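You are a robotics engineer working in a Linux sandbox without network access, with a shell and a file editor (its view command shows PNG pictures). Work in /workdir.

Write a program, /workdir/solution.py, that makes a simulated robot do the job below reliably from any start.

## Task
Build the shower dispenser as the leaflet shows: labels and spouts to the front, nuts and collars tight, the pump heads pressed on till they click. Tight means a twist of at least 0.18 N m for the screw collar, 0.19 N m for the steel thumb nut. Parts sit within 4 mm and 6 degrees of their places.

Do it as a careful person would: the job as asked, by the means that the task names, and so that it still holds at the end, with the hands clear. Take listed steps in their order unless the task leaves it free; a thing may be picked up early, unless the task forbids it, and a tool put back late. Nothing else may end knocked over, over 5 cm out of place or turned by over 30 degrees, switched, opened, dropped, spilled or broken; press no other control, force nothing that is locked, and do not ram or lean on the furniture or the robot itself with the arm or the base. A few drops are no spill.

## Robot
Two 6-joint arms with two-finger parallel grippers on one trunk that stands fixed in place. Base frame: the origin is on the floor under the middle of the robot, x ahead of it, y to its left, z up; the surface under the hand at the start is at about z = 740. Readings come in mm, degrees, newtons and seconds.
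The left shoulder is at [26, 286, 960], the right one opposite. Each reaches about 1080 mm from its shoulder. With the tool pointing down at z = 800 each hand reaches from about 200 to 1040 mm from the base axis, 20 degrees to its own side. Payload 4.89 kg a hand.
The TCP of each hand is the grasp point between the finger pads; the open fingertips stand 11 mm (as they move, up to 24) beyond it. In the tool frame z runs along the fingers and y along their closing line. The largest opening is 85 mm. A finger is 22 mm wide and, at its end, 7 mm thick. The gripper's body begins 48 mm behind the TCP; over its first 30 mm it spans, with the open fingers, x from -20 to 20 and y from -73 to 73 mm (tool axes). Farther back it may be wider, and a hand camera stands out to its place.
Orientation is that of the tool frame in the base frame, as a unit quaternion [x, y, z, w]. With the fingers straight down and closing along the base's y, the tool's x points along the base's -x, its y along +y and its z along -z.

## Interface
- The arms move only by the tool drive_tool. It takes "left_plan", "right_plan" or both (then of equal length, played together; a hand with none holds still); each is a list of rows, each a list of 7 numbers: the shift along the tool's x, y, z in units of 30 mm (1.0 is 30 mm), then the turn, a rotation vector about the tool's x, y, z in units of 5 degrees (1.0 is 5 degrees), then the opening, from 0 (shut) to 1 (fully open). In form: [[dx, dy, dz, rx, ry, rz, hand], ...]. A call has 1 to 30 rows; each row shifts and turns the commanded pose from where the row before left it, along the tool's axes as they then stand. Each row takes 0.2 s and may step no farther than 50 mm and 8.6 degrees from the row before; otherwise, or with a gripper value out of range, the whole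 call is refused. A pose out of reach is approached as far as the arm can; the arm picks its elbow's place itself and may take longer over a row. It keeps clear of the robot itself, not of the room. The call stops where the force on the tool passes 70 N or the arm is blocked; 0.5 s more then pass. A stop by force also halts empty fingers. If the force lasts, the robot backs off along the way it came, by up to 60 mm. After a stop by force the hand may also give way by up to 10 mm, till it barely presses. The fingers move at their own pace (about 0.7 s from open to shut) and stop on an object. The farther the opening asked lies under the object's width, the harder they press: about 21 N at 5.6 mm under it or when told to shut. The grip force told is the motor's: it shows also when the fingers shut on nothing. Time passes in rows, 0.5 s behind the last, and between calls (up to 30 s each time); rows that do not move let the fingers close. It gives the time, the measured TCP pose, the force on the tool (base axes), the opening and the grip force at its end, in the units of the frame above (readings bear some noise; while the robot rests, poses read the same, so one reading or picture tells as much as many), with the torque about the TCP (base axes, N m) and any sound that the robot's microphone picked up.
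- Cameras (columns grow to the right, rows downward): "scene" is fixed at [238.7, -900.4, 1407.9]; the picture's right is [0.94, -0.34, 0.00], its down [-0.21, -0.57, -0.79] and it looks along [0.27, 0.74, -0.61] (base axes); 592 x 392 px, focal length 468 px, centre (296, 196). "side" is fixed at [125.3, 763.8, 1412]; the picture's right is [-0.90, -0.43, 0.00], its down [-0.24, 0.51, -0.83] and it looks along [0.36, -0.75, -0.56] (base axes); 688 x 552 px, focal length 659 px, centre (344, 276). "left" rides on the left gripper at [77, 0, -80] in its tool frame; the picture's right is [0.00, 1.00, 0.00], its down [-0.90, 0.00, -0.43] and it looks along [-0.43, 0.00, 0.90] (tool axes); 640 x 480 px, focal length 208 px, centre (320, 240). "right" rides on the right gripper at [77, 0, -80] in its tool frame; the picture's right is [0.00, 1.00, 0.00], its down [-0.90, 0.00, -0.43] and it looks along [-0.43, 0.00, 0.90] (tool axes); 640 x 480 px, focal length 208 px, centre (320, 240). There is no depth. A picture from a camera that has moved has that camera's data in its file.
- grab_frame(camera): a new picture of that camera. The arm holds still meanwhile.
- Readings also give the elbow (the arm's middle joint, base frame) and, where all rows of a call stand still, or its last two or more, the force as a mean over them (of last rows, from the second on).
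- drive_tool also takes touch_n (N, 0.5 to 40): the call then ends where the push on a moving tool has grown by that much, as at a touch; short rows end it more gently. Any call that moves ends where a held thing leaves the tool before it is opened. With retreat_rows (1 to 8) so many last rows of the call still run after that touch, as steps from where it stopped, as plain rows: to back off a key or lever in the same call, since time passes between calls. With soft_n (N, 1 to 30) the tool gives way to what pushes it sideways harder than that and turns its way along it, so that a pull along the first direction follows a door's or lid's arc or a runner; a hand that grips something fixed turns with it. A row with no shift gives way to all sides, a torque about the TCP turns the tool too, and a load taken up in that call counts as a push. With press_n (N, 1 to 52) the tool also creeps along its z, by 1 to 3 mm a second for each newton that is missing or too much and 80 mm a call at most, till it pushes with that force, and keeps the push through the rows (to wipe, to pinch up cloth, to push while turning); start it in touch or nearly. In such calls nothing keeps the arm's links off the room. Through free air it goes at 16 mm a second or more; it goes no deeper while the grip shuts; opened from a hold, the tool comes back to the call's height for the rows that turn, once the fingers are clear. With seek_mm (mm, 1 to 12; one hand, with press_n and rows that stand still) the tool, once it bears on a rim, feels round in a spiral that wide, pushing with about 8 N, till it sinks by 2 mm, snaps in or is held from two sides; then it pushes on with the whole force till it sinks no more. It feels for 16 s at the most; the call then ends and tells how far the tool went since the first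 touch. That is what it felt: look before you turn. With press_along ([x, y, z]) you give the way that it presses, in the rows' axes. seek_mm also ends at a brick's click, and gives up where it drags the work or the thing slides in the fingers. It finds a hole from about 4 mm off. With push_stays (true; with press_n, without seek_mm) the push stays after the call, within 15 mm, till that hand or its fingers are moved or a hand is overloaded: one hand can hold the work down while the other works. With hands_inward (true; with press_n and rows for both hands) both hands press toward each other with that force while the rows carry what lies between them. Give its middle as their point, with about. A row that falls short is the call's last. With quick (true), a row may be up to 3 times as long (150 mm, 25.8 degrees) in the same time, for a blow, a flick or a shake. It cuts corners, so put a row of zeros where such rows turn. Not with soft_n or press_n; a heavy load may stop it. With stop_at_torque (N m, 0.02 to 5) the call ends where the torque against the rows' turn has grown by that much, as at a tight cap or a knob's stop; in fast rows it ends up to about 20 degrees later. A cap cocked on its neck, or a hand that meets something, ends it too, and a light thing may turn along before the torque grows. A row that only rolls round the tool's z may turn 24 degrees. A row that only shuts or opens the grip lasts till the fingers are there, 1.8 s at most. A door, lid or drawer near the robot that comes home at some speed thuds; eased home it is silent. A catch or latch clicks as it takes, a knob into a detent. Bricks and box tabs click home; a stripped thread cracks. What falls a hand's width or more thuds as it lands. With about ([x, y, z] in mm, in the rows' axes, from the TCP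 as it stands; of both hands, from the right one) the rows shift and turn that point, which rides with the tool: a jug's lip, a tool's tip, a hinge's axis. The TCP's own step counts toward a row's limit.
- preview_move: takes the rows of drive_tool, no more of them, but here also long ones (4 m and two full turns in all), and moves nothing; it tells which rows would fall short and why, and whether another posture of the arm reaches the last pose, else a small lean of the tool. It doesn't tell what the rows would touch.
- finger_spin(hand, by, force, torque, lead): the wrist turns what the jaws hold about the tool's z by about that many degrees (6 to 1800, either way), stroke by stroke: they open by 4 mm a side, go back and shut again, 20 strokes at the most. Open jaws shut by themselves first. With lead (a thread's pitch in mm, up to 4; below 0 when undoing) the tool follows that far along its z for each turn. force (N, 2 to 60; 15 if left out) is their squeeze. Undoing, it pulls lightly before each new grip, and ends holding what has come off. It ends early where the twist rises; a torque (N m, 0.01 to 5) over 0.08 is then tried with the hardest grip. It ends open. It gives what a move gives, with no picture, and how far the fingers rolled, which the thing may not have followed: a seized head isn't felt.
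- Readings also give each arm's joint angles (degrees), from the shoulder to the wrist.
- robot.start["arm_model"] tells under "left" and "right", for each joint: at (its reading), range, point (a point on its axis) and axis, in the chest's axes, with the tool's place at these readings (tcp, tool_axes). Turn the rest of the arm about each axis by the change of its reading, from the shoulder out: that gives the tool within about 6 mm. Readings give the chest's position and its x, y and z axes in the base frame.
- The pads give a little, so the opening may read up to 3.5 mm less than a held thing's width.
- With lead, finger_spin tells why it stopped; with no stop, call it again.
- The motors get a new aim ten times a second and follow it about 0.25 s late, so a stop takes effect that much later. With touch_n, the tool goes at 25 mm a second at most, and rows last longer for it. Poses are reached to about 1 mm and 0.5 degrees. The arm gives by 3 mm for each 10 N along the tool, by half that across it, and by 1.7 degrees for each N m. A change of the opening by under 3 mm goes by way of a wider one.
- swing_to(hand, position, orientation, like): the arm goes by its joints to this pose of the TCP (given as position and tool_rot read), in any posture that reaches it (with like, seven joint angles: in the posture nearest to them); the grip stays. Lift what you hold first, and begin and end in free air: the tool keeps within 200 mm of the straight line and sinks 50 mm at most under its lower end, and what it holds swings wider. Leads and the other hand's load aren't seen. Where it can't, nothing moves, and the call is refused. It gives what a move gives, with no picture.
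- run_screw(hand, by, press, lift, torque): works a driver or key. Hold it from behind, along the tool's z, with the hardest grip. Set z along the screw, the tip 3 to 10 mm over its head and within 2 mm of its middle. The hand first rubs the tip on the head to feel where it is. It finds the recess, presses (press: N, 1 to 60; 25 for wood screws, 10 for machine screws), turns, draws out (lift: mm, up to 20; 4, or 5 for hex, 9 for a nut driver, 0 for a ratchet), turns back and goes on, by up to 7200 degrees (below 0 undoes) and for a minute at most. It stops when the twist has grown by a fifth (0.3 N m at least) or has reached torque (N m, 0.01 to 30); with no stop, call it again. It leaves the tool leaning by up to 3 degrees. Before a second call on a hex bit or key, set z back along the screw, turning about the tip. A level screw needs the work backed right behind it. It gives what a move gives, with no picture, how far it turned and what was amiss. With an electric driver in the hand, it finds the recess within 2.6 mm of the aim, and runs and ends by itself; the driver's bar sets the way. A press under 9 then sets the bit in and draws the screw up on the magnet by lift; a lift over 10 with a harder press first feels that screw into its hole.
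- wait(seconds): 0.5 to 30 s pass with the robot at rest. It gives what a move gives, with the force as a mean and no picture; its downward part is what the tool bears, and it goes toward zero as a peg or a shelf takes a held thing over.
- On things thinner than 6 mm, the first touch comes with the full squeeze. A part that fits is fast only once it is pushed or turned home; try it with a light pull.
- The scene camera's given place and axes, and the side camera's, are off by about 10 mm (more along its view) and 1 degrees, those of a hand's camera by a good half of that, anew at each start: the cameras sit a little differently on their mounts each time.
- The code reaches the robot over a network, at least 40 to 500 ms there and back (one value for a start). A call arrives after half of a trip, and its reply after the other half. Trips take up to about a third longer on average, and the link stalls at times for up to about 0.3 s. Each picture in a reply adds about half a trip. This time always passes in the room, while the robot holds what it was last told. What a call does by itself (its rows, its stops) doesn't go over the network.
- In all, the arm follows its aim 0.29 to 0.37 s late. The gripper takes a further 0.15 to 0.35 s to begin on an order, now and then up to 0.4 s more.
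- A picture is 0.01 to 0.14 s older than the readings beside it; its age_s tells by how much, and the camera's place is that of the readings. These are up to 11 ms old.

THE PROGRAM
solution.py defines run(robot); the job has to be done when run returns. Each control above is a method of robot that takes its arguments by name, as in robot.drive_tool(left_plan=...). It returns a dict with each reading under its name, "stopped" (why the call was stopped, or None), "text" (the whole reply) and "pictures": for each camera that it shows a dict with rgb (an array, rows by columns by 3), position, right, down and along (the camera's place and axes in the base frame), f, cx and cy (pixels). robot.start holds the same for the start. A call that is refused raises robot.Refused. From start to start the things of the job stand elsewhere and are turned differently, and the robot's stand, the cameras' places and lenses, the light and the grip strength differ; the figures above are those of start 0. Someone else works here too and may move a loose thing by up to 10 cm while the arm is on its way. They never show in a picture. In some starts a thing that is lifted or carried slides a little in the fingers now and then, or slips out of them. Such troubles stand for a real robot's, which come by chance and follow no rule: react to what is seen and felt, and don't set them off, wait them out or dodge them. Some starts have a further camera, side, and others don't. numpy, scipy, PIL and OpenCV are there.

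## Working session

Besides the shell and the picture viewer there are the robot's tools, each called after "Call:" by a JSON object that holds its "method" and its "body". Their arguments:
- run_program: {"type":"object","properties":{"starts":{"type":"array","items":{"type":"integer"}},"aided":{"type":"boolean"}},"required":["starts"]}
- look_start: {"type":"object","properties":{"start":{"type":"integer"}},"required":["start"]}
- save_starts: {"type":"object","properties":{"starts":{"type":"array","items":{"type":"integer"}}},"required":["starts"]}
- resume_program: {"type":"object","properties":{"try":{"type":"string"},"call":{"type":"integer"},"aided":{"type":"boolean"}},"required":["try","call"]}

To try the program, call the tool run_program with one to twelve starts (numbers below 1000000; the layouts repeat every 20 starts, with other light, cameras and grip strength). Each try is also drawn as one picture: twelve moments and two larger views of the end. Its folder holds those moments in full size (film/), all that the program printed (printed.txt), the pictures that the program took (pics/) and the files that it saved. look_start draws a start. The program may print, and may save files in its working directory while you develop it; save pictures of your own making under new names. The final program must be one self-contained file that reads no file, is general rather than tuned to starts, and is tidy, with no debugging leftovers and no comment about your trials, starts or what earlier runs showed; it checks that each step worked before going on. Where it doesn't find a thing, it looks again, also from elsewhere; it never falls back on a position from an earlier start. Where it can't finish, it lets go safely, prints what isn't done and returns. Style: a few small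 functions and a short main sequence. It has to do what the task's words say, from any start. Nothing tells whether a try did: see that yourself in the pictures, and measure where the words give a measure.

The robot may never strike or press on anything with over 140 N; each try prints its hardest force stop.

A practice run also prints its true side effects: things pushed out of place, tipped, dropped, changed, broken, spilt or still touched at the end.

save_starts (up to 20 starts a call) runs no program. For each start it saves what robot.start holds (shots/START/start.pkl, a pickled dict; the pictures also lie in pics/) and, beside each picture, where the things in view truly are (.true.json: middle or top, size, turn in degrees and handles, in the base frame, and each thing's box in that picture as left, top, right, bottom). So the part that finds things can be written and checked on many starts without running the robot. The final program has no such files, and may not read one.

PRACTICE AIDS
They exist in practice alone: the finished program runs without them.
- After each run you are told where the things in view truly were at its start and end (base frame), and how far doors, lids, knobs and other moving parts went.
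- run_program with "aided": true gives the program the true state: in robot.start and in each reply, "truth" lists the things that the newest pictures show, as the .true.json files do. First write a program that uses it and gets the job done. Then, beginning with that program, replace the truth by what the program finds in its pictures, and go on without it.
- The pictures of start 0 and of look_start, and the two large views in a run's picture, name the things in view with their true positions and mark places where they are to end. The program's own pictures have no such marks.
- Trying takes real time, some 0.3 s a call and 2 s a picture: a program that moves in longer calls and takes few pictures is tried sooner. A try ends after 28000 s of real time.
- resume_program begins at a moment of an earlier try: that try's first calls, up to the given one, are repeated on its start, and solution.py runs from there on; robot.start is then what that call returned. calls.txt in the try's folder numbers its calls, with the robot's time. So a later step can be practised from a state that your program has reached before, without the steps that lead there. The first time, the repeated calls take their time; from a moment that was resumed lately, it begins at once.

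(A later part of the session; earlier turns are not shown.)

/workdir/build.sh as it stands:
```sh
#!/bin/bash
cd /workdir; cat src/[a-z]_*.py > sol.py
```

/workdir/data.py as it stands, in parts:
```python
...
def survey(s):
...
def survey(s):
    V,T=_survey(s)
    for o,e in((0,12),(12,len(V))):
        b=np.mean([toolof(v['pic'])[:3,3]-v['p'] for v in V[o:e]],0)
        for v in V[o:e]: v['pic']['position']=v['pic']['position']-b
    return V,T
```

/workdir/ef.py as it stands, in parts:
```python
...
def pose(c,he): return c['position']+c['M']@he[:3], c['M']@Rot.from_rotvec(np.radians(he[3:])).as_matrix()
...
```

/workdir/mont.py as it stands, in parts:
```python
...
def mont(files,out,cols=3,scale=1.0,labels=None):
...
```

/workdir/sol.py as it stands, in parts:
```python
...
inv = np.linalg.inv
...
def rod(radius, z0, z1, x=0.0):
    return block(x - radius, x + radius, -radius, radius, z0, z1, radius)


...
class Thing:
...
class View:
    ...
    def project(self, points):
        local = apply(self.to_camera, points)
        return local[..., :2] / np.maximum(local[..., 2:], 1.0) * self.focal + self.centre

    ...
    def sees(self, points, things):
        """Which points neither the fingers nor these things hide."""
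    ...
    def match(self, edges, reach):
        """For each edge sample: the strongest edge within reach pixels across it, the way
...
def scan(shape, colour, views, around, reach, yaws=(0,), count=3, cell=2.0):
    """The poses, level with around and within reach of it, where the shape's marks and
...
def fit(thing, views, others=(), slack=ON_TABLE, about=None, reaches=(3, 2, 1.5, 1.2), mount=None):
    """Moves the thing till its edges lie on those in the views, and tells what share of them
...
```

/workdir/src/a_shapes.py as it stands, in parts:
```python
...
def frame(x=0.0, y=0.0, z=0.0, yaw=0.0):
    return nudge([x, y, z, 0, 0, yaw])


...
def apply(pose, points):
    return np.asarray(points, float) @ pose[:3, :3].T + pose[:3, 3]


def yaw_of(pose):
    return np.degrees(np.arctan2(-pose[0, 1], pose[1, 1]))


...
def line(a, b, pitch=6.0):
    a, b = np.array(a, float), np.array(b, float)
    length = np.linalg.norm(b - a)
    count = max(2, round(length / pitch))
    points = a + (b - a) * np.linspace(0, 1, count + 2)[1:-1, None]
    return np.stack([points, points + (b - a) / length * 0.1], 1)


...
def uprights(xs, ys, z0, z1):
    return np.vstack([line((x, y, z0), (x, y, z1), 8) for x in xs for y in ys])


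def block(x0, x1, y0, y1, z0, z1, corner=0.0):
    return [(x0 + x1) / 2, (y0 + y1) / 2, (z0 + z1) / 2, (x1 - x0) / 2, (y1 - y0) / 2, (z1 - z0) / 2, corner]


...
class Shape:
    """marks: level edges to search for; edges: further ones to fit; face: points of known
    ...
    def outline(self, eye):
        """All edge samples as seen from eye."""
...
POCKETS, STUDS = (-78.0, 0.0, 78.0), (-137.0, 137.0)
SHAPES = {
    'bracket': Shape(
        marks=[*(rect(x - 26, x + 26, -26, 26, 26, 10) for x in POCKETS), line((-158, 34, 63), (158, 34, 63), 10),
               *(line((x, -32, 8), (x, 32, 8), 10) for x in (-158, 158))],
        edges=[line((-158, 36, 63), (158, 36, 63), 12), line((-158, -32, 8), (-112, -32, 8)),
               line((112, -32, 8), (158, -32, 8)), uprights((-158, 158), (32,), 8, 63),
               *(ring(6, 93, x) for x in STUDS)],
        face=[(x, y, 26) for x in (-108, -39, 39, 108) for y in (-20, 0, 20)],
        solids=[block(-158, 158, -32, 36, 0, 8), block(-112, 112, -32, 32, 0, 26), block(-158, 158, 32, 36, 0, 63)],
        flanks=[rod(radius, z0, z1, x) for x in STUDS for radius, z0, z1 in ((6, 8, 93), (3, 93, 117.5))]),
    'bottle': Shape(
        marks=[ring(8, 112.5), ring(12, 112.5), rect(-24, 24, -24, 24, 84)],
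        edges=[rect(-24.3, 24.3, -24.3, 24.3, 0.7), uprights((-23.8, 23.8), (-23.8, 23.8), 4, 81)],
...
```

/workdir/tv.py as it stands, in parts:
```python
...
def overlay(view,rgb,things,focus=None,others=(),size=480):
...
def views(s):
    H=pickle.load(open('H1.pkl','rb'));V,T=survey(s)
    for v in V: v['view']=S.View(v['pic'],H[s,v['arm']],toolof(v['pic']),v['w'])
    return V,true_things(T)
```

```bash
cd /workdir; cat src/b_vision.py; cat lib1.py; cat data.py
```

```text
# ---------------------------------------------------------------- pictures

# log(red / green) and log(blue / green) against the table's colour, and how far they stray
COLOURS = {'orange': (0.86, -1.0, 0.35), 'cream': (0.28, -0.36, 0.09), 'green': (-0.31, -0.61, 0.3),
           'grey': (0.23, -0.23, 0.13), 'wood': (0.5, -0.6, 0.18)}
TIPS = np.array([0.0, 23.1, 112.1])  # the middle between the open fingertips, in a hand camera's axes


class Thing:
    def __init__(self, kind, pose, colour='grey'):
        self.kind, self.pose, self.colour, self.shape = kind, pose, colour, SHAPES[kind]

    def distance(self, points):
        return self.shape.distance(apply(inv(self.pose), points))


def fingertip(width):
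    """How far the fingertips stand beyond the TCP at this opening."""
    return 0.92 * np.sqrt(57.15 ** 2 - (width / 2 - 4.93) ** 2) - 28.6


def finger(width):
    """Corners of the finger on the +y side, from its tip to its knuckle, in the tool frame."""
    y, z = width / 2, fingertip(width)
    rungs = [(11, y, y + 7.5, z), (11, y, y + 15, z - 18), (14, y, y + 32, z - 42), (20, y, 73, -55)]
    return np.array([[(side * x, across, height) for side in (-1, 1) for across in (inner, outer)]
                     for x, inner, outer, height in rungs])


class View:
    """A hand camera's picture; mount corrects the camera's given place."""

    def __init__(self, picture, mount, tool, width):
        self.given = np.eye(4)
        self.given[:3] = np.column_stack([picture[key] for key in ('right', 'down', 'along', 'position')])
        self.focal, self.centre = picture['f'], np.array([picture['cx'], picture['cy']]) - 0.5
        self.remount(mount)
        rgb = picture['rgb'].astype(np.float32) + 2
        blue = rgb[(rgb[..., 2] > 1.28 * rgb[..., 0]) & (rgb[..., 2] > 35)]
        rgb /= np.median(blue if len(blue) > 500 else rgb.reshape(-1, 3), axis=0)
        self.image = cv2.GaussianBlur(100 * np.sqrt(rgb), (0, 0), 0.6)
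        self.chroma = 2 * np.log(self.image[..., ::2] / self.image[..., 1:2])
        self.free = np.ones(rgb.shape[:2], np.float32)
        self.free[385:] = 0
        for side in (-1, 1):
            corners = self.project(apply(tool, finger(width) * [1, side, 1]))
            for link in zip(corners, corners[1:]):
                cv2.fillConvexPoly(self.free, cv2.convexHull(np.vstack(link).round().astype(np.int32)), 0)
        self.free = cv2.erode(self.free, np.ones((5, 5)), borderValue=0)

    def remount(self, mount):
        pose = self.given @ frame(*TIPS) @ nudge(mount) @ frame(*-TIPS)
        self.eye, self.to_camera = pose[:3, 3], inv(pose)

    def project(self, points):
        local = apply(self.to_camera, points)
        return local[..., :2] / np.maximum(local[..., 2:], 1.0) * self.focal + self.centre

    def likeness(self, colour):
        *chroma, spread = COLOURS[colour]
        return np.exp(-0.5 * ((self.chroma - np.float32(chroma)) ** 2).sum(-1) / spread ** 2)

    def sees(self, points, things):
        """Which points neither the fingers nor these things hide."""
        seen = sample(self.free, self.project(points)[None])[0] > 0.99
        rays = self.eye - points
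        rays /= np.linalg.norm(rays, axis=1, keepdims=True)
        march = points[:, None] + rays[:, None] * np.r_[1.5, 3, 5, 7, 10:150:5][:, None]
        for thing in things:
            near = seen & (thing.distance(march[:, ::5].reshape(-1, 3)).reshape(len(points), -1).min(1) < 25)
            seen[near] = thing.distance(march[near]).min(1) > -0.3
        return seen

    def match(self, edges, reach):
        """For each edge sample: the strongest edge within reach pixels across it, the way
        across, and whether there is one."""
        ends = self.project(edges)
        at, along = ends[:, 0], ends[:, 1] - ends[:, 0]
        along /= np.linalg.norm(along, axis=1, keepdims=True) + 1e-9
        across = along[:, ::-1] * [-1, 1]
        offsets = np.arange(-reach - 0.5, reach + 0.51, 0.25)
        path = at[:, None] + across[:, None] * offsets[:, None]
        profile = sum(sample(self.image, path + along[:, None] * side, cv2.BORDER_REPLICATE) for side in (-1, 0, 1)) / 3
        slope = np.linalg.norm(profile[:, 4:] - profile[:, :-4], axis=2)
        before, here, after = slope[:, :-2], slope[:, 1:-1], slope[:, 2:]
        peaks = here * (here >= before) * (here > after)
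        best = np.arange(len(at)), (peaks * np.exp(-0.5 * (offsets[3:-3] / reach) ** 2)).argmax(1)
        offset = offsets[3:-3][best[1]] + 0.125 * ((before - after) / (before - 2 * here + after - 1e-6))[best]
        found = peaks[best] > 4
        return at + across * (offset * found)[:, None], across, found


def sample(image, pixels, border=cv2.BORDER_CONSTANT):
    return cv2.remap(image, pixels.astype(np.float32), None, cv2.INTER_LINEAR, borderMode=border)


def scan(shape, colour, views, around, reach, yaws=(0,), count=3, cell=2.0):
    """The poses, level with around and within reach of it, where the shape's marks and
    colour show best in the views. Gives (score, pose), the best first."""
    half = np.ceil(np.broadcast_to(reach, 2) / cell).astype(int)
    pad = int(np.linalg.norm(shape.marks[:, 0, :2], axis=1).max() / cell) + 2
    grid = np.stack(np.meshgrid(*(np.arange(-n - pad, n + pad + 1) * cell for n in half), indexing='ij'), -1)
    likeness = [view.likeness(colour) for view in views]
    lines, tints = {}, {}
    for z in {*shape.marks[:, 0, 2].round(1), *shape.face[:, 2]}:
        plane = apply(around, np.dstack([grid, np.full(grid.shape[:2], z)]))
        line_sum, tint_sum, weights = 0j, 0.0, 1e-3
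        for view, like in zip(views, likeness):
            pixels = view.project(plane)
            weight = sample(view.free, pixels) * (300 / np.linalg.norm(plane - view.eye, axis=2)) ** 4
            flat = cv2.GaussianBlur(sample(view.image, pixels, cv2.BORDER_REPLICATE), (0, 0), 0.6)
            doubled = ((np.gradient(flat, axis=0) + 1j * np.gradient(flat, axis=1)) ** 2).sum(-1)
            line_sum = line_sum - weight * doubled / (abs(doubled) + 20)
            tint_sum, weights = tint_sum + weight * sample(like, pixels), weights + weight
        lines[z], tints[z] = (line_sum / (weights + 0.1)).astype(np.complex64), np.float32(tint_sum / weights)

    def under(layers, point):
        i, j = np.rint(point[:2] / cell).astype(int) + pad
        return layers[point[2].round(1)][i:i + 2 * half[0] + 1, j:j + 2 * half[1] + 1]

    best, best_yaw = np.zeros((2, *(2 * half + 1)), np.float32)
    for yaw in yaws:
        turn = frame(yaw=yaw)
        marks = apply(turn, shape.marks)
        ways = np.exp(-2j * np.angle((marks[:, 1] - marks[:, 0]) @ [1, 1j, 0])).astype(np.complex64)
        score = sum(under(lines, point) * way for point, way in zip(marks[:, 0], ways)).real / len(ways)
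        score *= sum(under(tints, point) for point in apply(turn, shape.face)) / len(shape.face)
        best_yaw[score > best] = yaw
        best = np.maximum(best, score)
    found = []
    for _ in range(count):
        i, j = np.unravel_index(best.argmax(), best.shape)
        found.append((float(best[i, j]), around @ frame(*((i, j) - half) * cell, 0, best_yaw[i, j])))
        cv2.circle(best, (int(j), int(i)), int(20 / cell), 0, -1)
    return found


ON_TABLE = (10, 10, 0, 0, 0, 20)


def fit(thing, views, others=(), slack=ON_TABLE, about=None, reaches=(3, 2, 1.5, 1.2), mount=None):
    """Moves the thing till its edges lie on those in the views, and tells what share of them
    does. slack is how far it may shift and turn along the axes of about, its own if left out.
    A mount, if given, is refined in place along with it, by six more figures of slack."""
    start, about = thing.pose, thing.pose if about is None else about
    slack = np.array(slack, float)
    step, loose, given = 0 * slack, slack > 0, np.copy(mount)

    def settle(values):
        step[loose] = values
        thing.pose = about @ nudge(step[:6]) @ inv(about) @ start
        if mount is not None:
            mount[:] = given + step[6:]
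            for view in views:
                view.remount(mount)

    def misfit(values):
        settle(values)
        gaps = [((view.project(apply(thing.pose, points)) - at) * across).sum(1) for view, points, at, across in pairs]
        return np.concatenate([*gaps, values / slack[loose]])

    for reach in reaches:
        pairs, total = [], 0
        for view in views:
            edges = thing.shape.outline(apply(inv(thing.pose), view.eye))
            edges = edges[view.sees(apply(thing.pose, edges[:, 0]), [thing, *others])]
            if len(edges):
                at, across, found = view.match(apply(thing.pose, edges), reach)
                pairs.append((view, edges[found, 0], at[found], across[found]))
                total += len(edges)
        if total < 10:
            return 0.0
        gaps = misfit(least_squares(misfit, step[loose], loss='cauchy', f_scale=max(0.3, reach / 4), max_nfev=12).x)
    return (abs(gaps[:-loose.sum()]) < 0.7).sum() / total


def rough_mount(pictures):
    """The camera's shift on its mount, from where its open fingertips show in all pictures."""
    bright = cv2.GaussianBlur(np.max([picture['rgb'].max(2) for picture in pictures], 0), (0, 0), 0.7)
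    dark = np.uint8(bright < 0.5 * np.median(bright[200:330, 280:360]))
    _, labels = cv2.connectedComponents(cv2.morphologyEx(dark, cv2.MORPH_OPEN, np.ones((3, 3))))
    hand = np.isin(labels, labels[-1]) & (labels > 0)
    tips = []
    for first in (170, 320):
        rows, columns = np.nonzero(hand[230:, first:first + 150])
        tips.append((first + columns[rows <= rows.min() + 2].mean(), 229.5 + rows.min()))
    seen = (np.array(tips) + 0.5 - [pictures[0]['cx'], pictures[0]['cy']]) / pictures[0]['f']
    return np.r_[TIPS - np.r_[seen.mean(0), 1] * 91 / (seen[1, 0] - seen[0, 0]), 0, 0, 0]
import numpy as np, cv2, json, pickle
from scipy.spatial.transform import Rotation as Rot
DOWN=np.diag([-1.,1,-1])
def Rz(a): return Rot.from_euler('z',a,degrees=True).as_matrix()
def Ry(a): return Rot.from_euler('y',a,degrees=True).as_matrix()
def wrap(a): return (a+180)%360-180
def tool(yaw,tilt=0): return Rz(yaw)@Ry(-tilt)@DOWN
def tip(w): return 11+.92*(np.sqrt(57.15**2-(w/2-4.93)**2)-43.05)
KEEP=('ft_force','torque','gripper_width','grasp_force','position')
class Arm:
    def __init__(s,robot,name):
        s.r=robot;s.n=name;s.take(robot.start);s.g=0.0 if s.gf>5 else min(1,s.w/85)
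    def take(s,r):
        s.last=r;s.p=np.array(r[s.n+'_position'],float);s.R=Rot.from_quat(r[s.n+'_tool_rot']).as_matrix();s.w=r[s.n+'_gripper_width']
        s.f=np.array(r[s.n+'_ft_force']);s.t=np.array(r[s.n+'_torque']);s.gf=r[s.n+'_grasp_force']
        s.yaw=np.degrees(np.arctan2(-s.R[0,1],s.R[1,1]));s.tilt=np.degrees(np.arctan2(-s.R[2,0],-s.R[2,2]))
        j=r[s.n+'_joint angles'];head=j[0]*(-1 if s.n=='left' else 1);s.yaw=head+wrap(s.yaw-head)
        return r
    def rep(s,tag):
        r=s.last
        extra=[l for l in r['text'].split('\n') if not l.startswith(('left_','right_','chest','time','left joints','right joints','truth'))]
        print(f"[{r['time']:.0f}] {s.n} {tag}: p {s.p} yaw {s.yaw:.1f} F {s.f} T {s.t} w {s.w} gf {s.gf}",' | '.join(extra)[:600].replace('the force on the tool changed by as much as was asked; the commanded pose now lies on the row\'s line, as far along as the tool got','TOUCH'))
    def drive(s,rows,**k):
        for i in range(0,len(rows),30):
            r=s.take(s.r.drive_tool(**{s.n+'_plan':[[float(x) for x in q] for q in rows[i:i+30]]},**k))
            if r['stopped']: break
        return r
    def path(s,p,yaw,tilt,step):
        n=int(max(1,np.ceil(np.linalg.norm(p-s.p)/step),np.ceil(np.hypot(yaw-s.yaw,tilt-s.tilt)/8)));rows=[];R=s.R
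        for i in range(1,n+1):
            R1=tool(s.yaw+(yaw-s.yaw)*i/n,s.tilt+(tilt-s.tilt)*i/n)
            rows.append([*(R.T@(p-s.p)/n/30),*(Rot.from_matrix(R.T@R1).as_rotvec(degrees=True)/5),s.g]);R=R1
        return rows
    def go(s,p,yaw=None,tilt=None,g=None,step=45,tol=None,**k):
        if g is not None: s.g=g
        p=np.array(p,float);yaw=s.yaw if yaw is None else yaw;tilt=round(s.tilt/5)*5 if tilt is None else tilt
        r=s.drive(s.path(p,yaw,tilt,step),**k)
        if r['stopped'] and 'touch_n' not in k: s.rep('STOPPED')
        for i in range(8 if tol else 0):
            if np.linalg.norm((s.p-p)[:2])<tol and abs(s.yaw-yaw)<.25: break
            rows=s.path(p,yaw,tilt,step);rows[0][:6]=np.array(rows[0][:6])*.7;s.drive(rows)
        return r
    def dz(s,d,step=45,**k):
        n=int(np.ceil(abs(d)/step));return s.drive([[*(s.R.T@[0,0,d/n/30]),0,0,0,s.g]]*n,**k)
    def grip(s,w):
        s.g=w/85;s.drive([[0]*6+[s.g]]);s.rep('grip')
    def snap(s,c=None):
        r=s.r.grab_frame(camera=c or s.n)
        if 'truth' in r: s.truth=r['truth']
        return r['pictures'][c or s.n]
    def tell(s,*names):
        for t in getattr(s,'truth',[]):
            if any(n in t['name']+'$' for n in names): print('    truth',*[v for k,v in t.items() if k not in('box','size')])
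    def weigh(s):
        s.take(s.r.wait(seconds=1.5));s.rep('weigh')
BR=np.array([572.0,-75.3,740]);BA=-99.8
def at(x,y,z): return BR+Rz(BA)@[x,y,z]
import glob,pickle,json,cv2,numpy as np
from scipy.spatial.transform import Rotation as Rot
def pic(f):
    c=json.load(open(f[:-3]+'json'));c={k:(np.array(v) if isinstance(v,list) else v) for k,v in c.items()};c['rgb']=cv2.imread(f)[...,::-1].copy();c['file']=f;return c
def survey(s):
    d=[g for g in glob.glob(f'runs/01[678]_start{s}')][0]
    log,T=pickle.load(open(d+'/log.pkl','rb'))
    fs=[f for f in sorted(glob.glob(d+'/pics/*.png')) if not f.split('/')[-1].startswith('000')]
    assert len(fs)==len(log)
    V=[dict(arm=l[0],tag=l[1],p=np.array(l[2]),yaw=l[3],w=l[4],pic=pic(f)) for l,f in zip(log,fs)]
    U={}
    for t in T:
        if not any(u['name']==t['name'] and np.linalg.norm(np.subtract(u['centre'],t['centre']))<5 for u in U.values()): U[len(U)]=t
    return V,list(U.values())
M_=np.array([[0,1,0],[-.9028,0,-.4301],[-.4301,0,.9028]]).T
def toolof(pic):
    C=np.eye(4);C[:3,:3]=M_;C[:3,3]=[77,0,-80]
    G=np.eye(4);G[:3]=np.column_stack([pic[k] for k in('right','down','along','position')]);return G@np.linalg.inv(C)
_survey=survey
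def survey(s):
    V,T=_survey(s)
    for o,e in((0,12),(12,len(V))):
        b=np.mean([toolof(v['pic'])[:3,3]-v['p'] for v in V[o:e]],0)
        for v in V[o:e]: v['pic']['position']=v['pic']['position']-b
    return V,T
```

```bash
cd /workdir; cat tv.py; cat td.py; cat tf.py; cat solution.py; ls runs; cat mont.py
```

```text
from data import *
import sol as S, time
from mont import mont
def toolof(pic):
    M=np.array([[0,1,0],[-.9028,0,-.4301],[-.4301,0,.9028]]).T
    C=np.eye(4);C[:3,:3]=M;C[:3,3]=[77,0,-80]
    G=np.eye(4);G[:3]=np.column_stack([pic[k] for k in('right','down','along','position')]);return G@np.linalg.inv(C)
def true_things(T):
    O=[]
    for t in T:
        n=t['name'];k=[k for k in('bracket','bottle','bar','nut','collar','head','pump','leaflet') if k in n][0]
        P=S.frame(*t['centre'][:2],t['foot_top_z'][0],t['yaw'])
        if k=='head': P=P@S.frame(0,11.7)
        if k=='bracket': P=P@S.frame(0,-2)
        if k in S.SHAPES: O.append(S.Thing(k,P,n.split()[0] if k=='bottle' else 'grey'))
    return O
def overlay(view,rgb,things,focus=None,others=(),size=480):
    U=[];
    for t in things:
        E=S.apply(t.pose,t.shape.outline(S.apply(S.inv(t.pose),view.eye))[:,0]);E=E[view.sees(E,[t,*others])];U.append(view.project(E))
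    U=np.vstack(U)
    if not len(U): return None
    a=np.maximum(U.min(0)-12,0).astype(int);b=(U.max(0)+12).astype(int);im=rgb[a[1]:b[1],a[0]:b[0],::-1]
    z=min(size/im.shape[1],size*.75/im.shape[0]);im=cv2.resize((255*(im/255)**.7).astype(np.uint8),None,fx=z,fy=z,interpolation=cv2.INTER_CUBIC)
    for q in U: cv2.circle(im,tuple(((q-a+.5)*z).astype(int).tolist()),1,(0,0,255),-1)
    return im
if __name__=='__main__':
    H={}
    for s in range(1,21):
        V,T=survey(s);TT=true_things(T);bar0=[t for t in TT if t.kind=='bar'][0]
        for o in(0,12):
            t0=time.time();m=S.rough_mount([v['pic'] for v in V[o:o+8]]);m0=m.copy()
            vs=[S.View(v['pic'],m,toolof(v['pic']),v['w']) for v in V[o:o+8]]
            sc,p=S.scan(S.SHAPES['bar'],'grey',vs[:4],S.frame(550,0,752),(250,250),np.arange(-110,-69,2),1)[0]
            bar=S.Thing('bar',p);S.fit(bar,vs,[],S.ON_TABLE+(0,0,0,1,1,1),mount=m,reaches=(8,6,4,3));q=S.fit(bar,vs,[],S.ON_TABLE+(1,1,1,1,1,1),mount=m)
            H[s,V[o]['arm']]=m
            print(s,V[o]['arm'][0],f'{sc:.2f} q {q:.2f}',(m-m0).round(2),(bar.pose[:2,3]-bar0.pose[:2,3]).round(2),round(S.yaw_of(bar.pose)-S.yaw_of(bar0.pose),2),f'{time.time()-t0:.1f}s')
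    pickle.dump(H,open('H1.pkl','wb'))
def views(s):
    H=pickle.load(open('H1.pkl','rb'));V,T=survey(s)
    for v in V: v['view']=S.View(v['pic'],H[s,v['arm']],toolof(v['pic']),v['w'])
    return V,true_things(T)
from tv import *
import sys
from multiprocessing import Pool
K=[('bottle','orange',1,np.arange(0,90,10),2),('bottle','cream',1,np.arange(0,90,10),2),('bottle','green',1,np.arange(0,90,10),2),('nut','grey',2,(0,),1.5),('collar','grey',3,(0,),1.5),('head','grey',3,np.arange(0,360,15),1.5),('pump','grey',3,(0,),1.5),('rack','wood',1,np.arange(0,180,4),3),('bracket','grey',1,np.arange(0,360,3),3),('leaflet','grey',1,np.arange(-135,-44,2),3)]
def one(s):
    V,TT=views(s);vs=[v['view'] for v in V if v['tag']=='survey'];out=f'{s:2d}'
    for kind,col,n,yaws,cell in K:
        t0=time.time();F=S.scan(S.SHAPES[kind],col,vs,S.frame(675,0,748 if kind=='pump' else 740),(375,650),yaws,n+3,cell)
        tr=[t for t in TT if t.kind==kind and t.colour==col]
        if kind=='rack': tr=[S.Thing('rack',S.frame(*np.mean([t.pose[:3,3] for t in TT if t.kind=='pump'],0)))]
        if kind=='leaflet': out+=f' | leaf {F[0][0]:.2f} {F[0][1][:2,3].round()} {S.yaw_of(F[0][1]):.0f}';continue
        good=[f[0] for f in F if min(S.apart(f[1],t.pose) for t in tr)<5];bad=[f[0] for f in F if min(S.apart(f[1],t.pose) for t in tr)>=5]
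        ye=max([0]+[abs(S.wrap(S.yaw_of(f[1])-S.yaw_of(t.pose),90 if kind=='bottle' else 360)) for f in F for t in tr if S.apart(f[1],t.pose)<5]) if kind in('bottle','head','bracket') else 0
        out+=f' | {kind[:3]} {min(good) if len(good)>=n else 0:.2f}/{max(bad):.2f}'+(f' Y{ye:.0f}' if ye>15 else '')
    return out
if __name__=='__main__':
    with Pool(2) as p:
        for o in p.imap(one,range(1,21)): print(o,flush=True)
from tv import *
from multiprocessing import Pool
def one(s):
    V,TT=views(s);O=[]
    for v in V:
        if v['tag'] in('survey','bar'): continue
        k=[k for k in('bracket','bottle','nut','collar','head','pump') if k in v['tag']][0]
        t0=min([t for t in TT if t.kind==k],key=lambda t:np.linalg.norm(t.pose[:2,3]-v['p'][:2]));oth=[t for t in TT if t is not t0]
        yaws={'bottle':np.arange(-20,21,10),'head':np.arange(-30,31,10),'bracket':np.arange(-6,7,2)}.get(k,(0,))
        sc,p=S.scan(t0.shape,t0.colour,[v['view']],t0.pose@S.frame(2.3,-1.4,0,3),25,yaws,1,1.)[0]
        t=S.Thing(k,p,t0.colour);q=S.fit(t,[v['view']],oth)
        t2=S.Thing(k,t.pose,t0.colour);q2=S.fit(t2,[w['view'] for w in V],oth,(10,10,10,0,0,20))
        O.append((k,s,sc,q,*(t.pose[:2,3]-t0.pose[:2,3]),S.wrap(S.yaw_of(t.pose)-S.yaw_of(t0.pose)),*(t.pose[:2,3]-t2.pose[:2,3]),t2.pose[2,3]-t0.pose[2,3],overlay(v['view'],v['pic']['rgb'],[t],others=oth) if s in(3,14) else None))
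    return O
if __name__=='__main__':
    with Pool(2) as p: R=sum(p.map(one,range(1,21)),[])
    for k in('bracket','bottle','nut','collar','head','pump'):
        A=np.array([r[2:10] for r in R if r[0]==k]);print(f'{k:8s} score min {A[:,0].min():.2f} q min/med {A[:,1].min():.2f} {np.median(A[:,1]):.2f} | vs truth mean',A[:,2:5].mean(0).round(2),'sd',A[:,2:5].std(0).round(2),'max',abs(A[:,2:5]).max(0).round(1),'| vs multi',A[:,5:].mean(0).round(2),A[:,5:].std(0).round(2))
    ims=[];seen=set()
    for r in R:
        if r[-1] is not None and (r[0],r[1]) not in seen: seen.add((r[0],r[1]));ims.append(r[-1])
    mont(ims,'v/a.png',4)
import numpy as np, cv2, json, pickle
from scipy.spatial.transform import Rotation as Rot
DOWN=np.diag([-1.,1,-1])
def Rz(a): return Rot.from_euler('z',a,degrees=True).as_matrix()
def Ry(a): return Rot.from_euler('y',a,degrees=True).as_matrix()
def wrap(a): return (a+180)%360-180
def tool(yaw,tilt=0): return Rz(yaw)@Ry(-tilt)@DOWN
def tip(w): return 11+.92*(np.sqrt(57.15**2-(w/2-4.93)**2)-43.05)
KEEP=('ft_force','torque','gripper_width','grasp_force','position')
class Arm:
    def __init__(s,robot,name):
        s.r=robot;s.n=name;s.take(robot.start);s.g=0.0 if s.gf>5 else min(1,s.w/85)
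    def take(s,r):
        s.last=r;s.p=np.array(r[s.n+'_position'],float);s.R=Rot.from_quat(r[s.n+'_tool_rot']).as_matrix();s.w=r[s.n+'_gripper_width']
        s.f=np.array(r[s.n+'_ft_force']);s.t=np.array(r[s.n+'_torque']);s.gf=r[s.n+'_grasp_force']
        s.yaw=np.degrees(np.arctan2(-s.R[0,1],s.R[1,1]));s.tilt=np.degrees(np.arctan2(-s.R[2,0],-s.R[2,2]))
        j=r[s.n+'_joint angles'];head=j[0]*(-1 if s.n=='left' else 1);s.yaw=head+wrap(s.yaw-head)
        return r
    def rep(s,tag):
        r=s.last
        extra=[l for l in r['text'].split('\n') if not l.startswith(('left_','right_','chest','time','left joints','right joints','truth'))]
        print(f"[{r['time']:.0f}] {s.n} {tag}: p {s.p} yaw {s.yaw:.1f} F {s.f} T {s.t} w {s.w} gf {s.gf}",' | '.join(extra)[:600].replace('the force on the tool changed by as much as was asked; the commanded pose now lies on the row\'s line, as far along as the tool got','TOUCH'))
    def drive(s,rows,**k):
        for i in range(0,len(rows),30):
            r=s.take(s.r.drive_tool(**{s.n+'_plan':[[float(x) for x in q] for q in rows[i:i+30]]},**k))
            if r['stopped']: break
        return r
    def path(s,p,yaw,tilt,step):
        n=int(max(1,np.ceil(np.linalg.norm(p-s.p)/step),np.ceil(np.hypot(yaw-s.yaw,tilt-s.tilt)/8)));rows=[];R=s.R
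        for i in range(1,n+1):
            R1=tool(s.yaw+(yaw-s.yaw)*i/n,s.tilt+(tilt-s.tilt)*i/n)
            rows.append([*(R.T@(p-s.p)/n/30),*(Rot.from_matrix(R.T@R1).as_rotvec(degrees=True)/5),s.g]);R=R1
        return rows
    def go(s,p,yaw=None,tilt=None,g=None,step=45,tol=None,**k):
        if g is not None: s.g=g
        p=np.array(p,float);yaw=s.yaw if yaw is None else yaw;tilt=round(s.tilt/5)*5 if tilt is None else tilt
        r=s.drive(s.path(p,yaw,tilt,step),**k)
        if r['stopped'] and 'touch_n' not in k: s.rep('STOPPED')
        for i in range(8 if tol else 0):
            if np.linalg.norm((s.p-p)[:2])<tol and abs(s.yaw-yaw)<.25: break
            rows=s.path(p,yaw,tilt,step);rows[0][:6]=np.array(rows[0][:6])*.7;s.drive(rows)
        return r
    def dz(s,d,step=45,**k):
        n=int(np.ceil(abs(d)/step));return s.drive([[*(s.R.T@[0,0,d/n/30]),0,0,0,s.g]]*n,**k)
    def grip(s,w):
        s.g=w/85;s.drive([[0]*6+[s.g]]);s.rep('grip')
    def snap(s,c=None):
        r=s.r.grab_frame(camera=c or s.n)
        if 'truth' in r: s.truth=r['truth']
        return r['pictures'][c or s.n]
    def tell(s,*names):
        for t in getattr(s,'truth',[]):
            if any(n in t['name']+'$' for n in names): print('    truth',*[v for k,v in t.items() if k not in('box','size')])
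    def weigh(s):
        s.take(s.r.wait(seconds=1.5));s.rep('weigh')
BR=np.array([572.0,-75.3,740]);BA=-99.8
def at(x,y,z): return BR+Rz(BA)@[x,y,z]
def run(robot):
    T={(t['name'],tuple(t['centre'])):t for t in robot.start['truth']}
    L=Arm(robot,'left');A=Arm(robot,'right');log=[]
    def snap(a,tag):
        p=a.snap();log.append((a.n,tag,a.p.tolist(),a.yaw,a.w,a.truth))
        for t in a.truth: T[(t['name'],tuple(t['centre']))]=t
    def of(n): return [t for t in T.values() if n in t['name']+'$']
    for a,o,s in((A,L,-1),(L,A,1)):
        o.take(robot.wait(seconds=.5));o.go([420,-s*480,1080],0,g=1);a.take(robot.wait(seconds=.5))
        for x,y,yaw in((500,420,0),(720,400,0),(740,90,0),(500,110,0)):
            a.go([x,s*y,1060],yaw,g=1);snap(a,'survey')
        b=np.array(of('lock bar')[0]['centre'])
        for dx,dy,z,yaw in((0,0,940,0),(0,40,940,-90),(0,-40,940,90),(20,0,1040,-s*170)):
            a.go([b[0]+dx,b[1]+dy,z],yaw);snap(a,'bar')
        if s==-1:
            a.go([a.p[0],a.p[1],1040],0)
            for t in of('collar')[:3]:
                a.go([*t['centre'][:2],930],0,g=.6);snap(a,'collar')
            t=of('pump$')[0];a.go([*t['centre'][:2],940],0,g=.4);snap(a,'pump')
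        else:
            t=of('bracket')[0];a.go([t['centre'][0],t['centre'][1],1040],0);a.go([t['centre'][0],t['centre'][1],950],0);snap(a,'bracket')
            for t in of('nut')[:2]+of('head')[:1]:
                a.go([*t['centre'][:2],930],0,g=.5);snap(a,t['name'])
            a.go([a.p[0],a.p[1],1040],0,g=1)
            for t in of('bottle')[:3]:
                a.go([min(t['centre'][0],850),t['centre'][1],1030],(t['yaw']+45)%90-45);snap(a,t['name'])
    pickle.dump((log,list(T.values())),open('log.pkl','wb'))
002_start1
003_start0
004_start0
005_start0
006_start0
007_start0
008_start0
009_start0
010_start0
011_start0
012_start0
013_start0
014_start0
015_start0
016_start1
016_start2
016_start3
016_start4
017_start10
017_start11
017_start12
017_start13
017_start14
017_start15
017_start16
017_start5
017_start6
017_start7
017_start8
017_start9
018_start17
018_start18
018_start19
018_start20
import sys,cv2,numpy as np
def mont(files,out,cols=3,scale=1.0,labels=None):
    ims=[cv2.imread(f) if isinstance(f,str) else f for f in files]
    ims=[cv2.resize(i,None,fx=scale,fy=scale,interpolation=cv2.INTER_AREA if scale<1 else cv2.INTER_CUBIC) for i in ims]
    h=max(i.shape[0] for i in ims);w=max(i.shape[1] for i in ims)
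    rows=(len(ims)+cols-1)//cols
    M=np.zeros((rows*h,cols*w,3),np.uint8)
    for k,i in enumerate(ims):
        r,c=divmod(k,cols);M[r*h:r*h+i.shape[0],c*w:c*w+i.shape[1]]=i
        lab=labels[k] if labels else (files[k][-28:] if isinstance(files[k],str) else str(k))
        cv2.putText(M,lab,(c*w+3,r*h+14),0,0.45,(0,255,255),1)
    cv2.imwrite(out,M)
if __name__=='__main__':
    mont(sys.argv[4:],sys.argv[1],int(sys.argv[2]),float(sys.argv[3]))
```

View /workdir/start0/pics/000_scene.png

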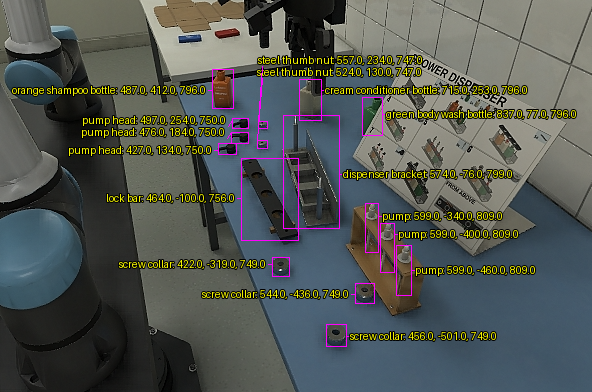

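```bash
cd /workdir; export OMP_NUM_THREADS=1 OPENBLAS_NUM_THREADS=1; cat > tb.py <<'E'
from tv import *
import sys
ims=[]
for s in map(int,sys.argv[1:]):
    V,TT=views(s)
    b=[t for t in TT if t.kind=='bracket'][0]
    for v in V:
        if v['tag']=='bracket':
            ims.append(overlay(v['view'],v['pic']['rgb'],[b],size=1100))
mont(ims,'v/a.png',1)
E
python tb.py 3 14
```

```text
(no output)
```

View /workdir/v/a.png

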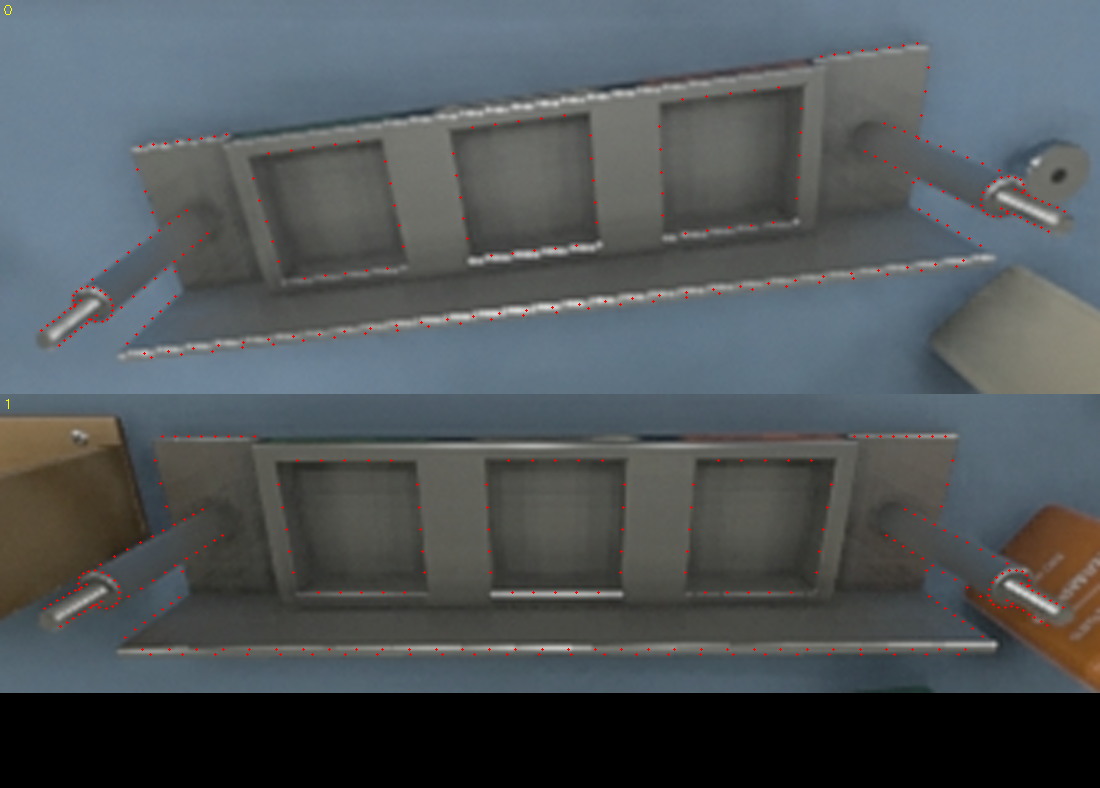

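```bash
cd /workdir; export OMP_NUM_THREADS=1 OPENBLAS_NUM_THREADS=1; python - <<'E'
from data import *
V,T=survey(3)
for t in T[:3]: print(t)
print([t for t in T if 'bracket' in t['name']])
E
cat > tb2.py <<'E'
from tv import *
from multiprocessing import Pool
L=S.line
G={}
for x in S.POCKETS:
    G.setdefault('pk-x',[]).append(L((x-26,-22,26),(x-26,22,26)))
    G.setdefault('pk+x',[]).append(L((x+26,-22,26),(x+26,22,26)))
    G.setdefault('pk-y',[]).append(L((x-22,-26,26),(x+22,-26,26)))
    G.setdefault('pk+y',[]).append(L((x-22,26,26),(x+22,26,26)))
G['blk-y']=[L((-110,-32,26),(110,-32,26))]
G['blk-x']=[L((-112,-30,26),(-112,30,26))]
G['blk+x']=[L((112,-30,26),(112,30,26))]
G['wall32']=[L((-158,32,63),(158,32,63))]
G['wall36']=[L((-158,36,63),(158,36,63))]
G['back0']=[L((-158,36,0),(158,36,0))]
G['front0']=[L((-158,-32,0),(158,-32,0))]
G['front8']=[L((-158,-32,8),(-114,-32,8)),L((114,-32,8),(158,-32,8))]
G['end-x']=[L((-158,-32,8),(-158,32,8))]
G['end+x']=[L((158,-32,8),(158,32,8))]
def one(s):
    V,TT=views(s);b=[t for t in TT if t.kind=='bracket'][0];O=[]
    for v in V:
        w=v['view'];eye=S.apply(S.inv(b.pose),w.eye)
        if np.linalg.norm(eye)>400: continue
        for k,E in G.items():
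            E=np.vstack(E);P=S.apply(b.pose,E);ok=w.sees(P[:,0],TT)
            if ok.sum()<5: continue
            at,ac,f=w.match(P[ok],2.5)
            n=np.array([1,0,0]) if k[-1]=='x' else np.array([0,1,0])
            u=w.project(P[ok,0]);du=w.project(P[ok,0]+b.pose[:3,:3]@n)-u
            d=((at-u)*ac).sum(1)/(du*ac).sum(1)
            if f.sum()<4: continue
            O.append((k,np.sign((eye-E[:,0].mean(0))@n),np.median(d[f]),f.mean()))
        for nm,r,z0,z1 in(('post',6,40,90),('stud',3,97,115)):
          for x in S.STUDS:
            sh=S.Shape([L((0,0,0),(1,0,0))],[],[],flanks=[S.rod(r,z0,z1,x)]);E=sh.outline(eye)[2:];P=S.apply(b.pose,E);ok=w.sees(P[:,0],TT)
            if ok.sum()<8: continue
            at,ac,f=w.match(P[ok],2.);n=E[ok,0]-[x,0,0];n[:,2]=0;n/=r
            u=w.project(P[ok,0]);du=w.project(P[ok,0]+n@b.pose[:3,:3].T)-u
            d=((at-u)*ac).sum(1)/(du*ac).sum(1)
            if f.sum()>4: O.append((nm,1,np.median(d[f]),f.mean()))
    return O
if __name__=='__main__':
    with Pool(2) as p: R=sum(p.map(one,range(1,21)),[])
    for k in [*G,'post','stud']:
        o=f'{k:8s}'
        for sg in(-1,1):
            A=np.array([r[2:] for r in R if r[0]==k and r[1]==sg])
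            o+=f' | eye{sg:+d}: n={len(A):3d} '+(f'med {np.median(A[:,0]):5.2f} sd {A[:,0].std():.2f} found {A[:,1].mean():.2f}' if len(A) else ' '*28)
        print(o)
E
python tb2.py
```

```text
{'name': 'dispenser bracket', 'centre': [620.0, -44.0, 799.0], 'size': [316.0, 68.0, 118.0], 'yaw': -83.0, 'tilt': 0, 'foot_top_z': [740.0, 857.0]}
{'name': 'orange shampoo bottle', 'centre': [786.0, 253.0, 796.0], 'size': [50.0, 50.0, 113.0], 'yaw': -111.0, 'tilt': 0, 'foot_top_z': [740.0, 853.0]}
{'name': 'pump', 'centre': [649.0, -340.0, 809.0], 'size': [24.0, 24.0, 122.0], 'yaw': -90.0, 'tilt': 0, 'foot_top_z': [748.0, 870.0]}
[{'name': 'dispenser bracket', 'centre': [620.0, -44.0, 799.0], 'size': [316.0, 68.0, 118.0], 'yaw': -83.0, 'tilt': 0, 'foot_top_z': [740.0, 857.0]}]
pk-x     | eye-1: n=100 med -0.03 sd 0.50 found 0.99 | eye+1: n=139 med  0.02 sd 0.47 found 0.98
pk+x     | eye-1: n=147 med -0.04 sd 0.52 found 0.98 | eye+1: n= 90 med  0.16 sd 0.40 found 1.00
pk-y     | eye-1: n=119 med  0.01 sd 0.53 found 0.99 | eye+1: n=122 med  0.24 sd 0.58 found 1.00
pk+y     | eye-1: n=148 med  0.60 sd 1.36 found 1.00 | eye+1: n= 22 med -0.16 sd 0.61 found 1.00
blk-y    | eye-1: n=118 med -0.44 sd 0.59 found 0.99 | eye+1: n=125 med  0.26 sd 0.56 found 0.99
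blk-x    | eye-1: n= 52 med -0.07 sd 0.43 found 0.99 | eye+1: n=159 med  0.15 sd 0.54 found 0.95
blk+x    | eye-1: n=152 med -0.06 sd 0.56 found 0.94 | eye+1: n= 39 med  0.05 sd 0.48 found 0.99
wall32   | eye-1: n=149 med  0.45 sd 0.70 found 1.00 | eye+1: n= 92 med  0.45 sd 0.69 found 0.98
wall36   | eye-1: n=152 med -1.06 sd 1.27 found 1.00 | eye+1: n= 90 med -0.17 sd 0.56 found 1.00
back0    | eye-1: n=  0                              | eye+1: n= 89 med -1.41 sd 0.94 found 0.89
front0   | eye-1: n=118 med  1.80 sd 0.80 found 0.88 | eye+1: n= 12 med  0.36 sd 0.70 found 1.00
front8   | eye-1: n=118 med -0.11 sd 0.69 found 0.99 | eye+1: n=110 med  0.44 sd 0.71 found 0.96
end-x    | eye-1: n= 35 med  0.03 sd 0.42 found 0.96 | eye+1: n=151 med  0.19 sd 0.49 found 0.95
end+x    | eye-1: n=150 med -0.06 sd 0.80 found 0.97 | eye+1: n= 29 med  0.01 sd 0.40 found 0.97
post     | eye-1: n=  0                              | eye+1: n=368 med -0.20 sd 0.52 found 0.91
stud     | eye-1: n=  0                              | eye+1: n=290 med -0.55 sd 0.59 found 0.93
```

```bash
cd /workdir; export OMP_NUM_THREADS=1 OPENBLAS_NUM_THREADS=1; python - <<'E'
s=open('src/a_shapes.py').read()
a=s.index("    'bracket': Shape(");b=s.index("    'bottle': Shape(")
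s=s[:a]+"""    'bracket': Shape(
        marks=[*(line((x + side, -24, 26), (x + side, 24, 26), 8) for x in POCKETS for side in (-26, 26)),
               *(line((x - 24, -26, 26), (x + 24, -26, 26), 8) for x in POCKETS),
               *(line((x, -32, z), (x, 32, z), 10) for x, z in ((-158, 8), (-112, 26), (112, 26), (158, 8))),
               line((-158, 32.4, 63), (158, 32.4, 63), 10)],
        edges=[line((-158, -32, 8), (-112, -32, 8)), line((112, -32, 8), (158, -32, 8)),
               line((-112, -32, 26), (112, -32, 26), 12), uprights((-158, 158), (32,), 8, 63)],
        face=[(x, y, 26) for x in (-108, -39, 39, 108) for y in (-20, 0, 20)],
        solids=[block(-158, 158, -32, 36, 0, 8), block(-112, 112, -32, 32, 0, 26), block(-158, 158, 32.4, 36, 0, 63)],
        flanks=[rod(radius, z0, z1, x) for x in STUDS for radius, z0, z1 in ((5.8, 8, 93), (2.6, 93, 117.5))]),
"""+s[b:]
open('src/a_shapes.py','w').write(s)
E
./build.sh; cat > tb3.py <<'E'
from tv import *
from multiprocessing import Pool
def one(s):
    V,TT=views(s);b=[t for t in TT if t.kind=='bracket'][0];oth=[t for t in TT if t is not b]
    vs=[v['view'] for v in V if v['tag']=='survey']
    F=S.scan(b.shape,'grey',vs,S.frame(675,0,740),(375,650),np.arange(0,360,3),3,3)
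    a=S.Thing('bracket',b.pose);near=[v['view'] for v in V if np.linalg.norm(v['view'].eye-b.pose[:3,3])<430];q=S.fit(a,near,oth)
    def err(t): d=S.inv(a.pose)@t.pose;return [*d[:2,3],S.yaw_of(d)]
    t=S.Thing('bracket',F[0][1]);qs=S.fit(t,vs,oth);o=[s,F[0][0],F[1][0],q,*err(b),qs,*err(t)]
    v1=[v['view'] for v in V if v['tag']=='bracket']
    sc,p=S.scan(b.shape,'grey',v1,b.pose@S.frame(2.3,-1.4,0,1),25,np.arange(-6,7,2),1,1.5)[0]
    t=S.Thing('bracket',p);q1=S.fit(t,v1,oth);o+=[sc,q1,*err(t)]
    return o
if __name__=='__main__':
    np.set_printoptions(precision=2,suppress=True,linewidth=200)
    with Pool(2) as p: R=np.array(p.map(one,range(1,21)))
    print(R);print(R.mean(0));print(R.std(0))
E
python tb3.py
```

```text
[[ 1.    0.5   0.23  0.84 -0.26 -0.82 -0.15  0.89  0.05  0.06  0.03  0.66  0.86 -0.01 -0.1   0.04]
 [ 2.    0.57  0.27  0.78 -0.71  0.67 -0.41  0.8   0.25  0.04  0.02  0.67  0.74 -0.01 -0.33  0.19]
 [ 3.    0.57  0.28  0.86  0.17 -0.23  0.09  0.86  0.05 -0.01  0.04  0.65  0.84 -0.03 -0.22 -0.04]
 [ 4.    0.49  0.25  0.83  0.21 -0.02 -0.45  0.9  -0.06  0.16  0.02  0.68  0.89  0.07  0.05 -0.03]
 [ 5.    0.57  0.33  0.78  0.05 -0.38 -0.03  0.79 -0.03 -0.08 -0.04  0.62  0.56  0.16  2.32  1.09]
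 [ 6.    0.51  0.24  0.83  0.15  0.43  0.34  0.82  0.01  0.07 -0.    0.63  0.82 -0.12  0.22 -0.02]
 [ 7.    0.56  0.29  0.86  0.3   0.59 -0.3   0.86 -0.04 -0.    0.01  0.65  0.82 -0.23 -0.11 -0.01]
 [ 8.    0.6   0.27  0.85 -0.35  0.51 -0.13  0.89  0.11 -0.09  0.    0.68  0.84 -0.26 -0.08 -0.01]
 [ 9.    0.58  0.28  0.78  0.06  0.27  0.    0.79 -0.07  0.09  0.    0.64  0.81 -0.15 -0.21 -0.  ]
 [10.    0.54  0.28  0.79 -0.61 -0.55  0.53  0.86 -0.   -0.15  0.05  0.69  0.88 -0.4  -0.24 -0.01]
 [11.    0.49  0.22  0.78  0.32 -0.06  0.13  0.85  0.53 -0.   -0.02  0.64  0.9   0.23 -0.24 -0.19]
 [12.    0.64  0.3   0.88  0.27 -0.05  0.16  0.87  0.04  0.01 -0.03  0.7   0.95 -0.16 -0.07 -0.04]
 [13.    0.54  0.26  0.85 -0.25  0.18  0.07  0.82  0.06  0.03  0.    0.64  0.77  0.18 -0.28 -0.05]
 [14.    0.58  0.33  0.85  0.4   0.23 -0.43  0.82  0.18 -0.2  -0.06  0.74  0.79 -0.06 -0.12 -0.13]
 [15.    0.54  0.27  0.8   0.04 -0.53 -0.33  0.82  0.17  0.52  0.02  0.65  0.85 -0.02 -0.28 -0.02]
 [16.    0.61  0.29  0.87 -0.15 -0.47 -0.37  0.88 -0.12 -0.05  0.01  0.73  0.87  0.04 -0.4  -0.05]
 [17.    0.47  0.22  0.79 -0.22 -0.41 -0.48  0.87 -0.07  0.04 -0.    0.66  0.81 -0.11  0.04 -0.04]
 [18.    0.54  0.27  0.83  0.32  0.34  0.37  0.82  0.09  0.09  0.02  0.64  0.86  0.01  0.11 -0.03]
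 [19.    0.59  0.29  0.82 -0.39 -0.35 -0.32  0.83  0.01  0.07 -0.03  0.67  0.83 -0.17  0.13 -0.04]
 [20.    0.56  0.31  0.87 -0.31 -0.79 -0.16  0.88  0.04 -0.15  0.01  0.65  0.91 -0.27  0.26 -0.04]]
[10.5   0.55  0.28  0.83 -0.05 -0.07 -0.09  0.85  0.06  0.02  0.    0.66  0.83 -0.07  0.02  0.03]
[5.77 0.04 0.03 0.03 0.32 0.45 0.29 0.03 0.14 0.14 0.03 0.03 0.08 0.16 0.56 0.25]
```

```bash
cd /workdir; export OMP_NUM_THREADS=1 OPENBLAS_NUM_THREADS=1; cat > tb.py <<'E'
from tv import *
import sys
ims=[]
for s in map(int,sys.argv[1:]):
    V,TT=views(s)
    for v in V:
        if v['tag']=='pump':
            P=[t for t in TT if t.kind=='pump']
            b=min(P,key=lambda t:np.linalg.norm(t.pose[:2,3]-v['p'][:2]))
            rack=S.Thing('rack',S.frame(*np.mean([t.pose[:2,3] for t in P],0),740,90))
            ims.append(overlay(v['view'],v['pic']['rgb'],[b],others=[rack],size=600))
mont(ims,'v/a.png',4)
E
python tb.py 3 14 7 8; ls runs/010_start0/pics | tail -32 | tr '\n' ' '; ls runs/012_start0/pics | grep png | tail -20 | tr '\n' ' '; ls runs/015_start0/pics | grep png| tail -12 | tr '\n' ' '
```

```text
281_right.json 281_right.png 284_right.json 284_right.png 297_right.json 297_right.png 300_right.json 300_right.png 302_right.json 302_right.png 313_right.json 313_right.png 320_right.json 320_right.png 322_right.json 322_right.png 325_right.json 325_right.png 334_right.json 334_right.png 337_right.json 337_right.png 339_right.json 339_right.png 346_right.json 346_right.png 352_right.json 352_right.png 354_right.json 354_right.png 357_right.json 357_right.png 420_right.png 422_right.png 425_right.png 427_right.png 430_right.png 442_right.png 445_right.png 447_right.png 449_right.png 459_right.png 471_right.png 473_right.png 476_right.png 479_right.png 483_left.png 491_left.png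 494_left.png 496_left.png 498_left.png 501_left.png 551_left.png 553_left.png 555_left.png 557_left.png 559_left.png 561_left.png 563_left.png 565_left.png 567_left.png 569_left.png 571_left.png 573_left.png 
```

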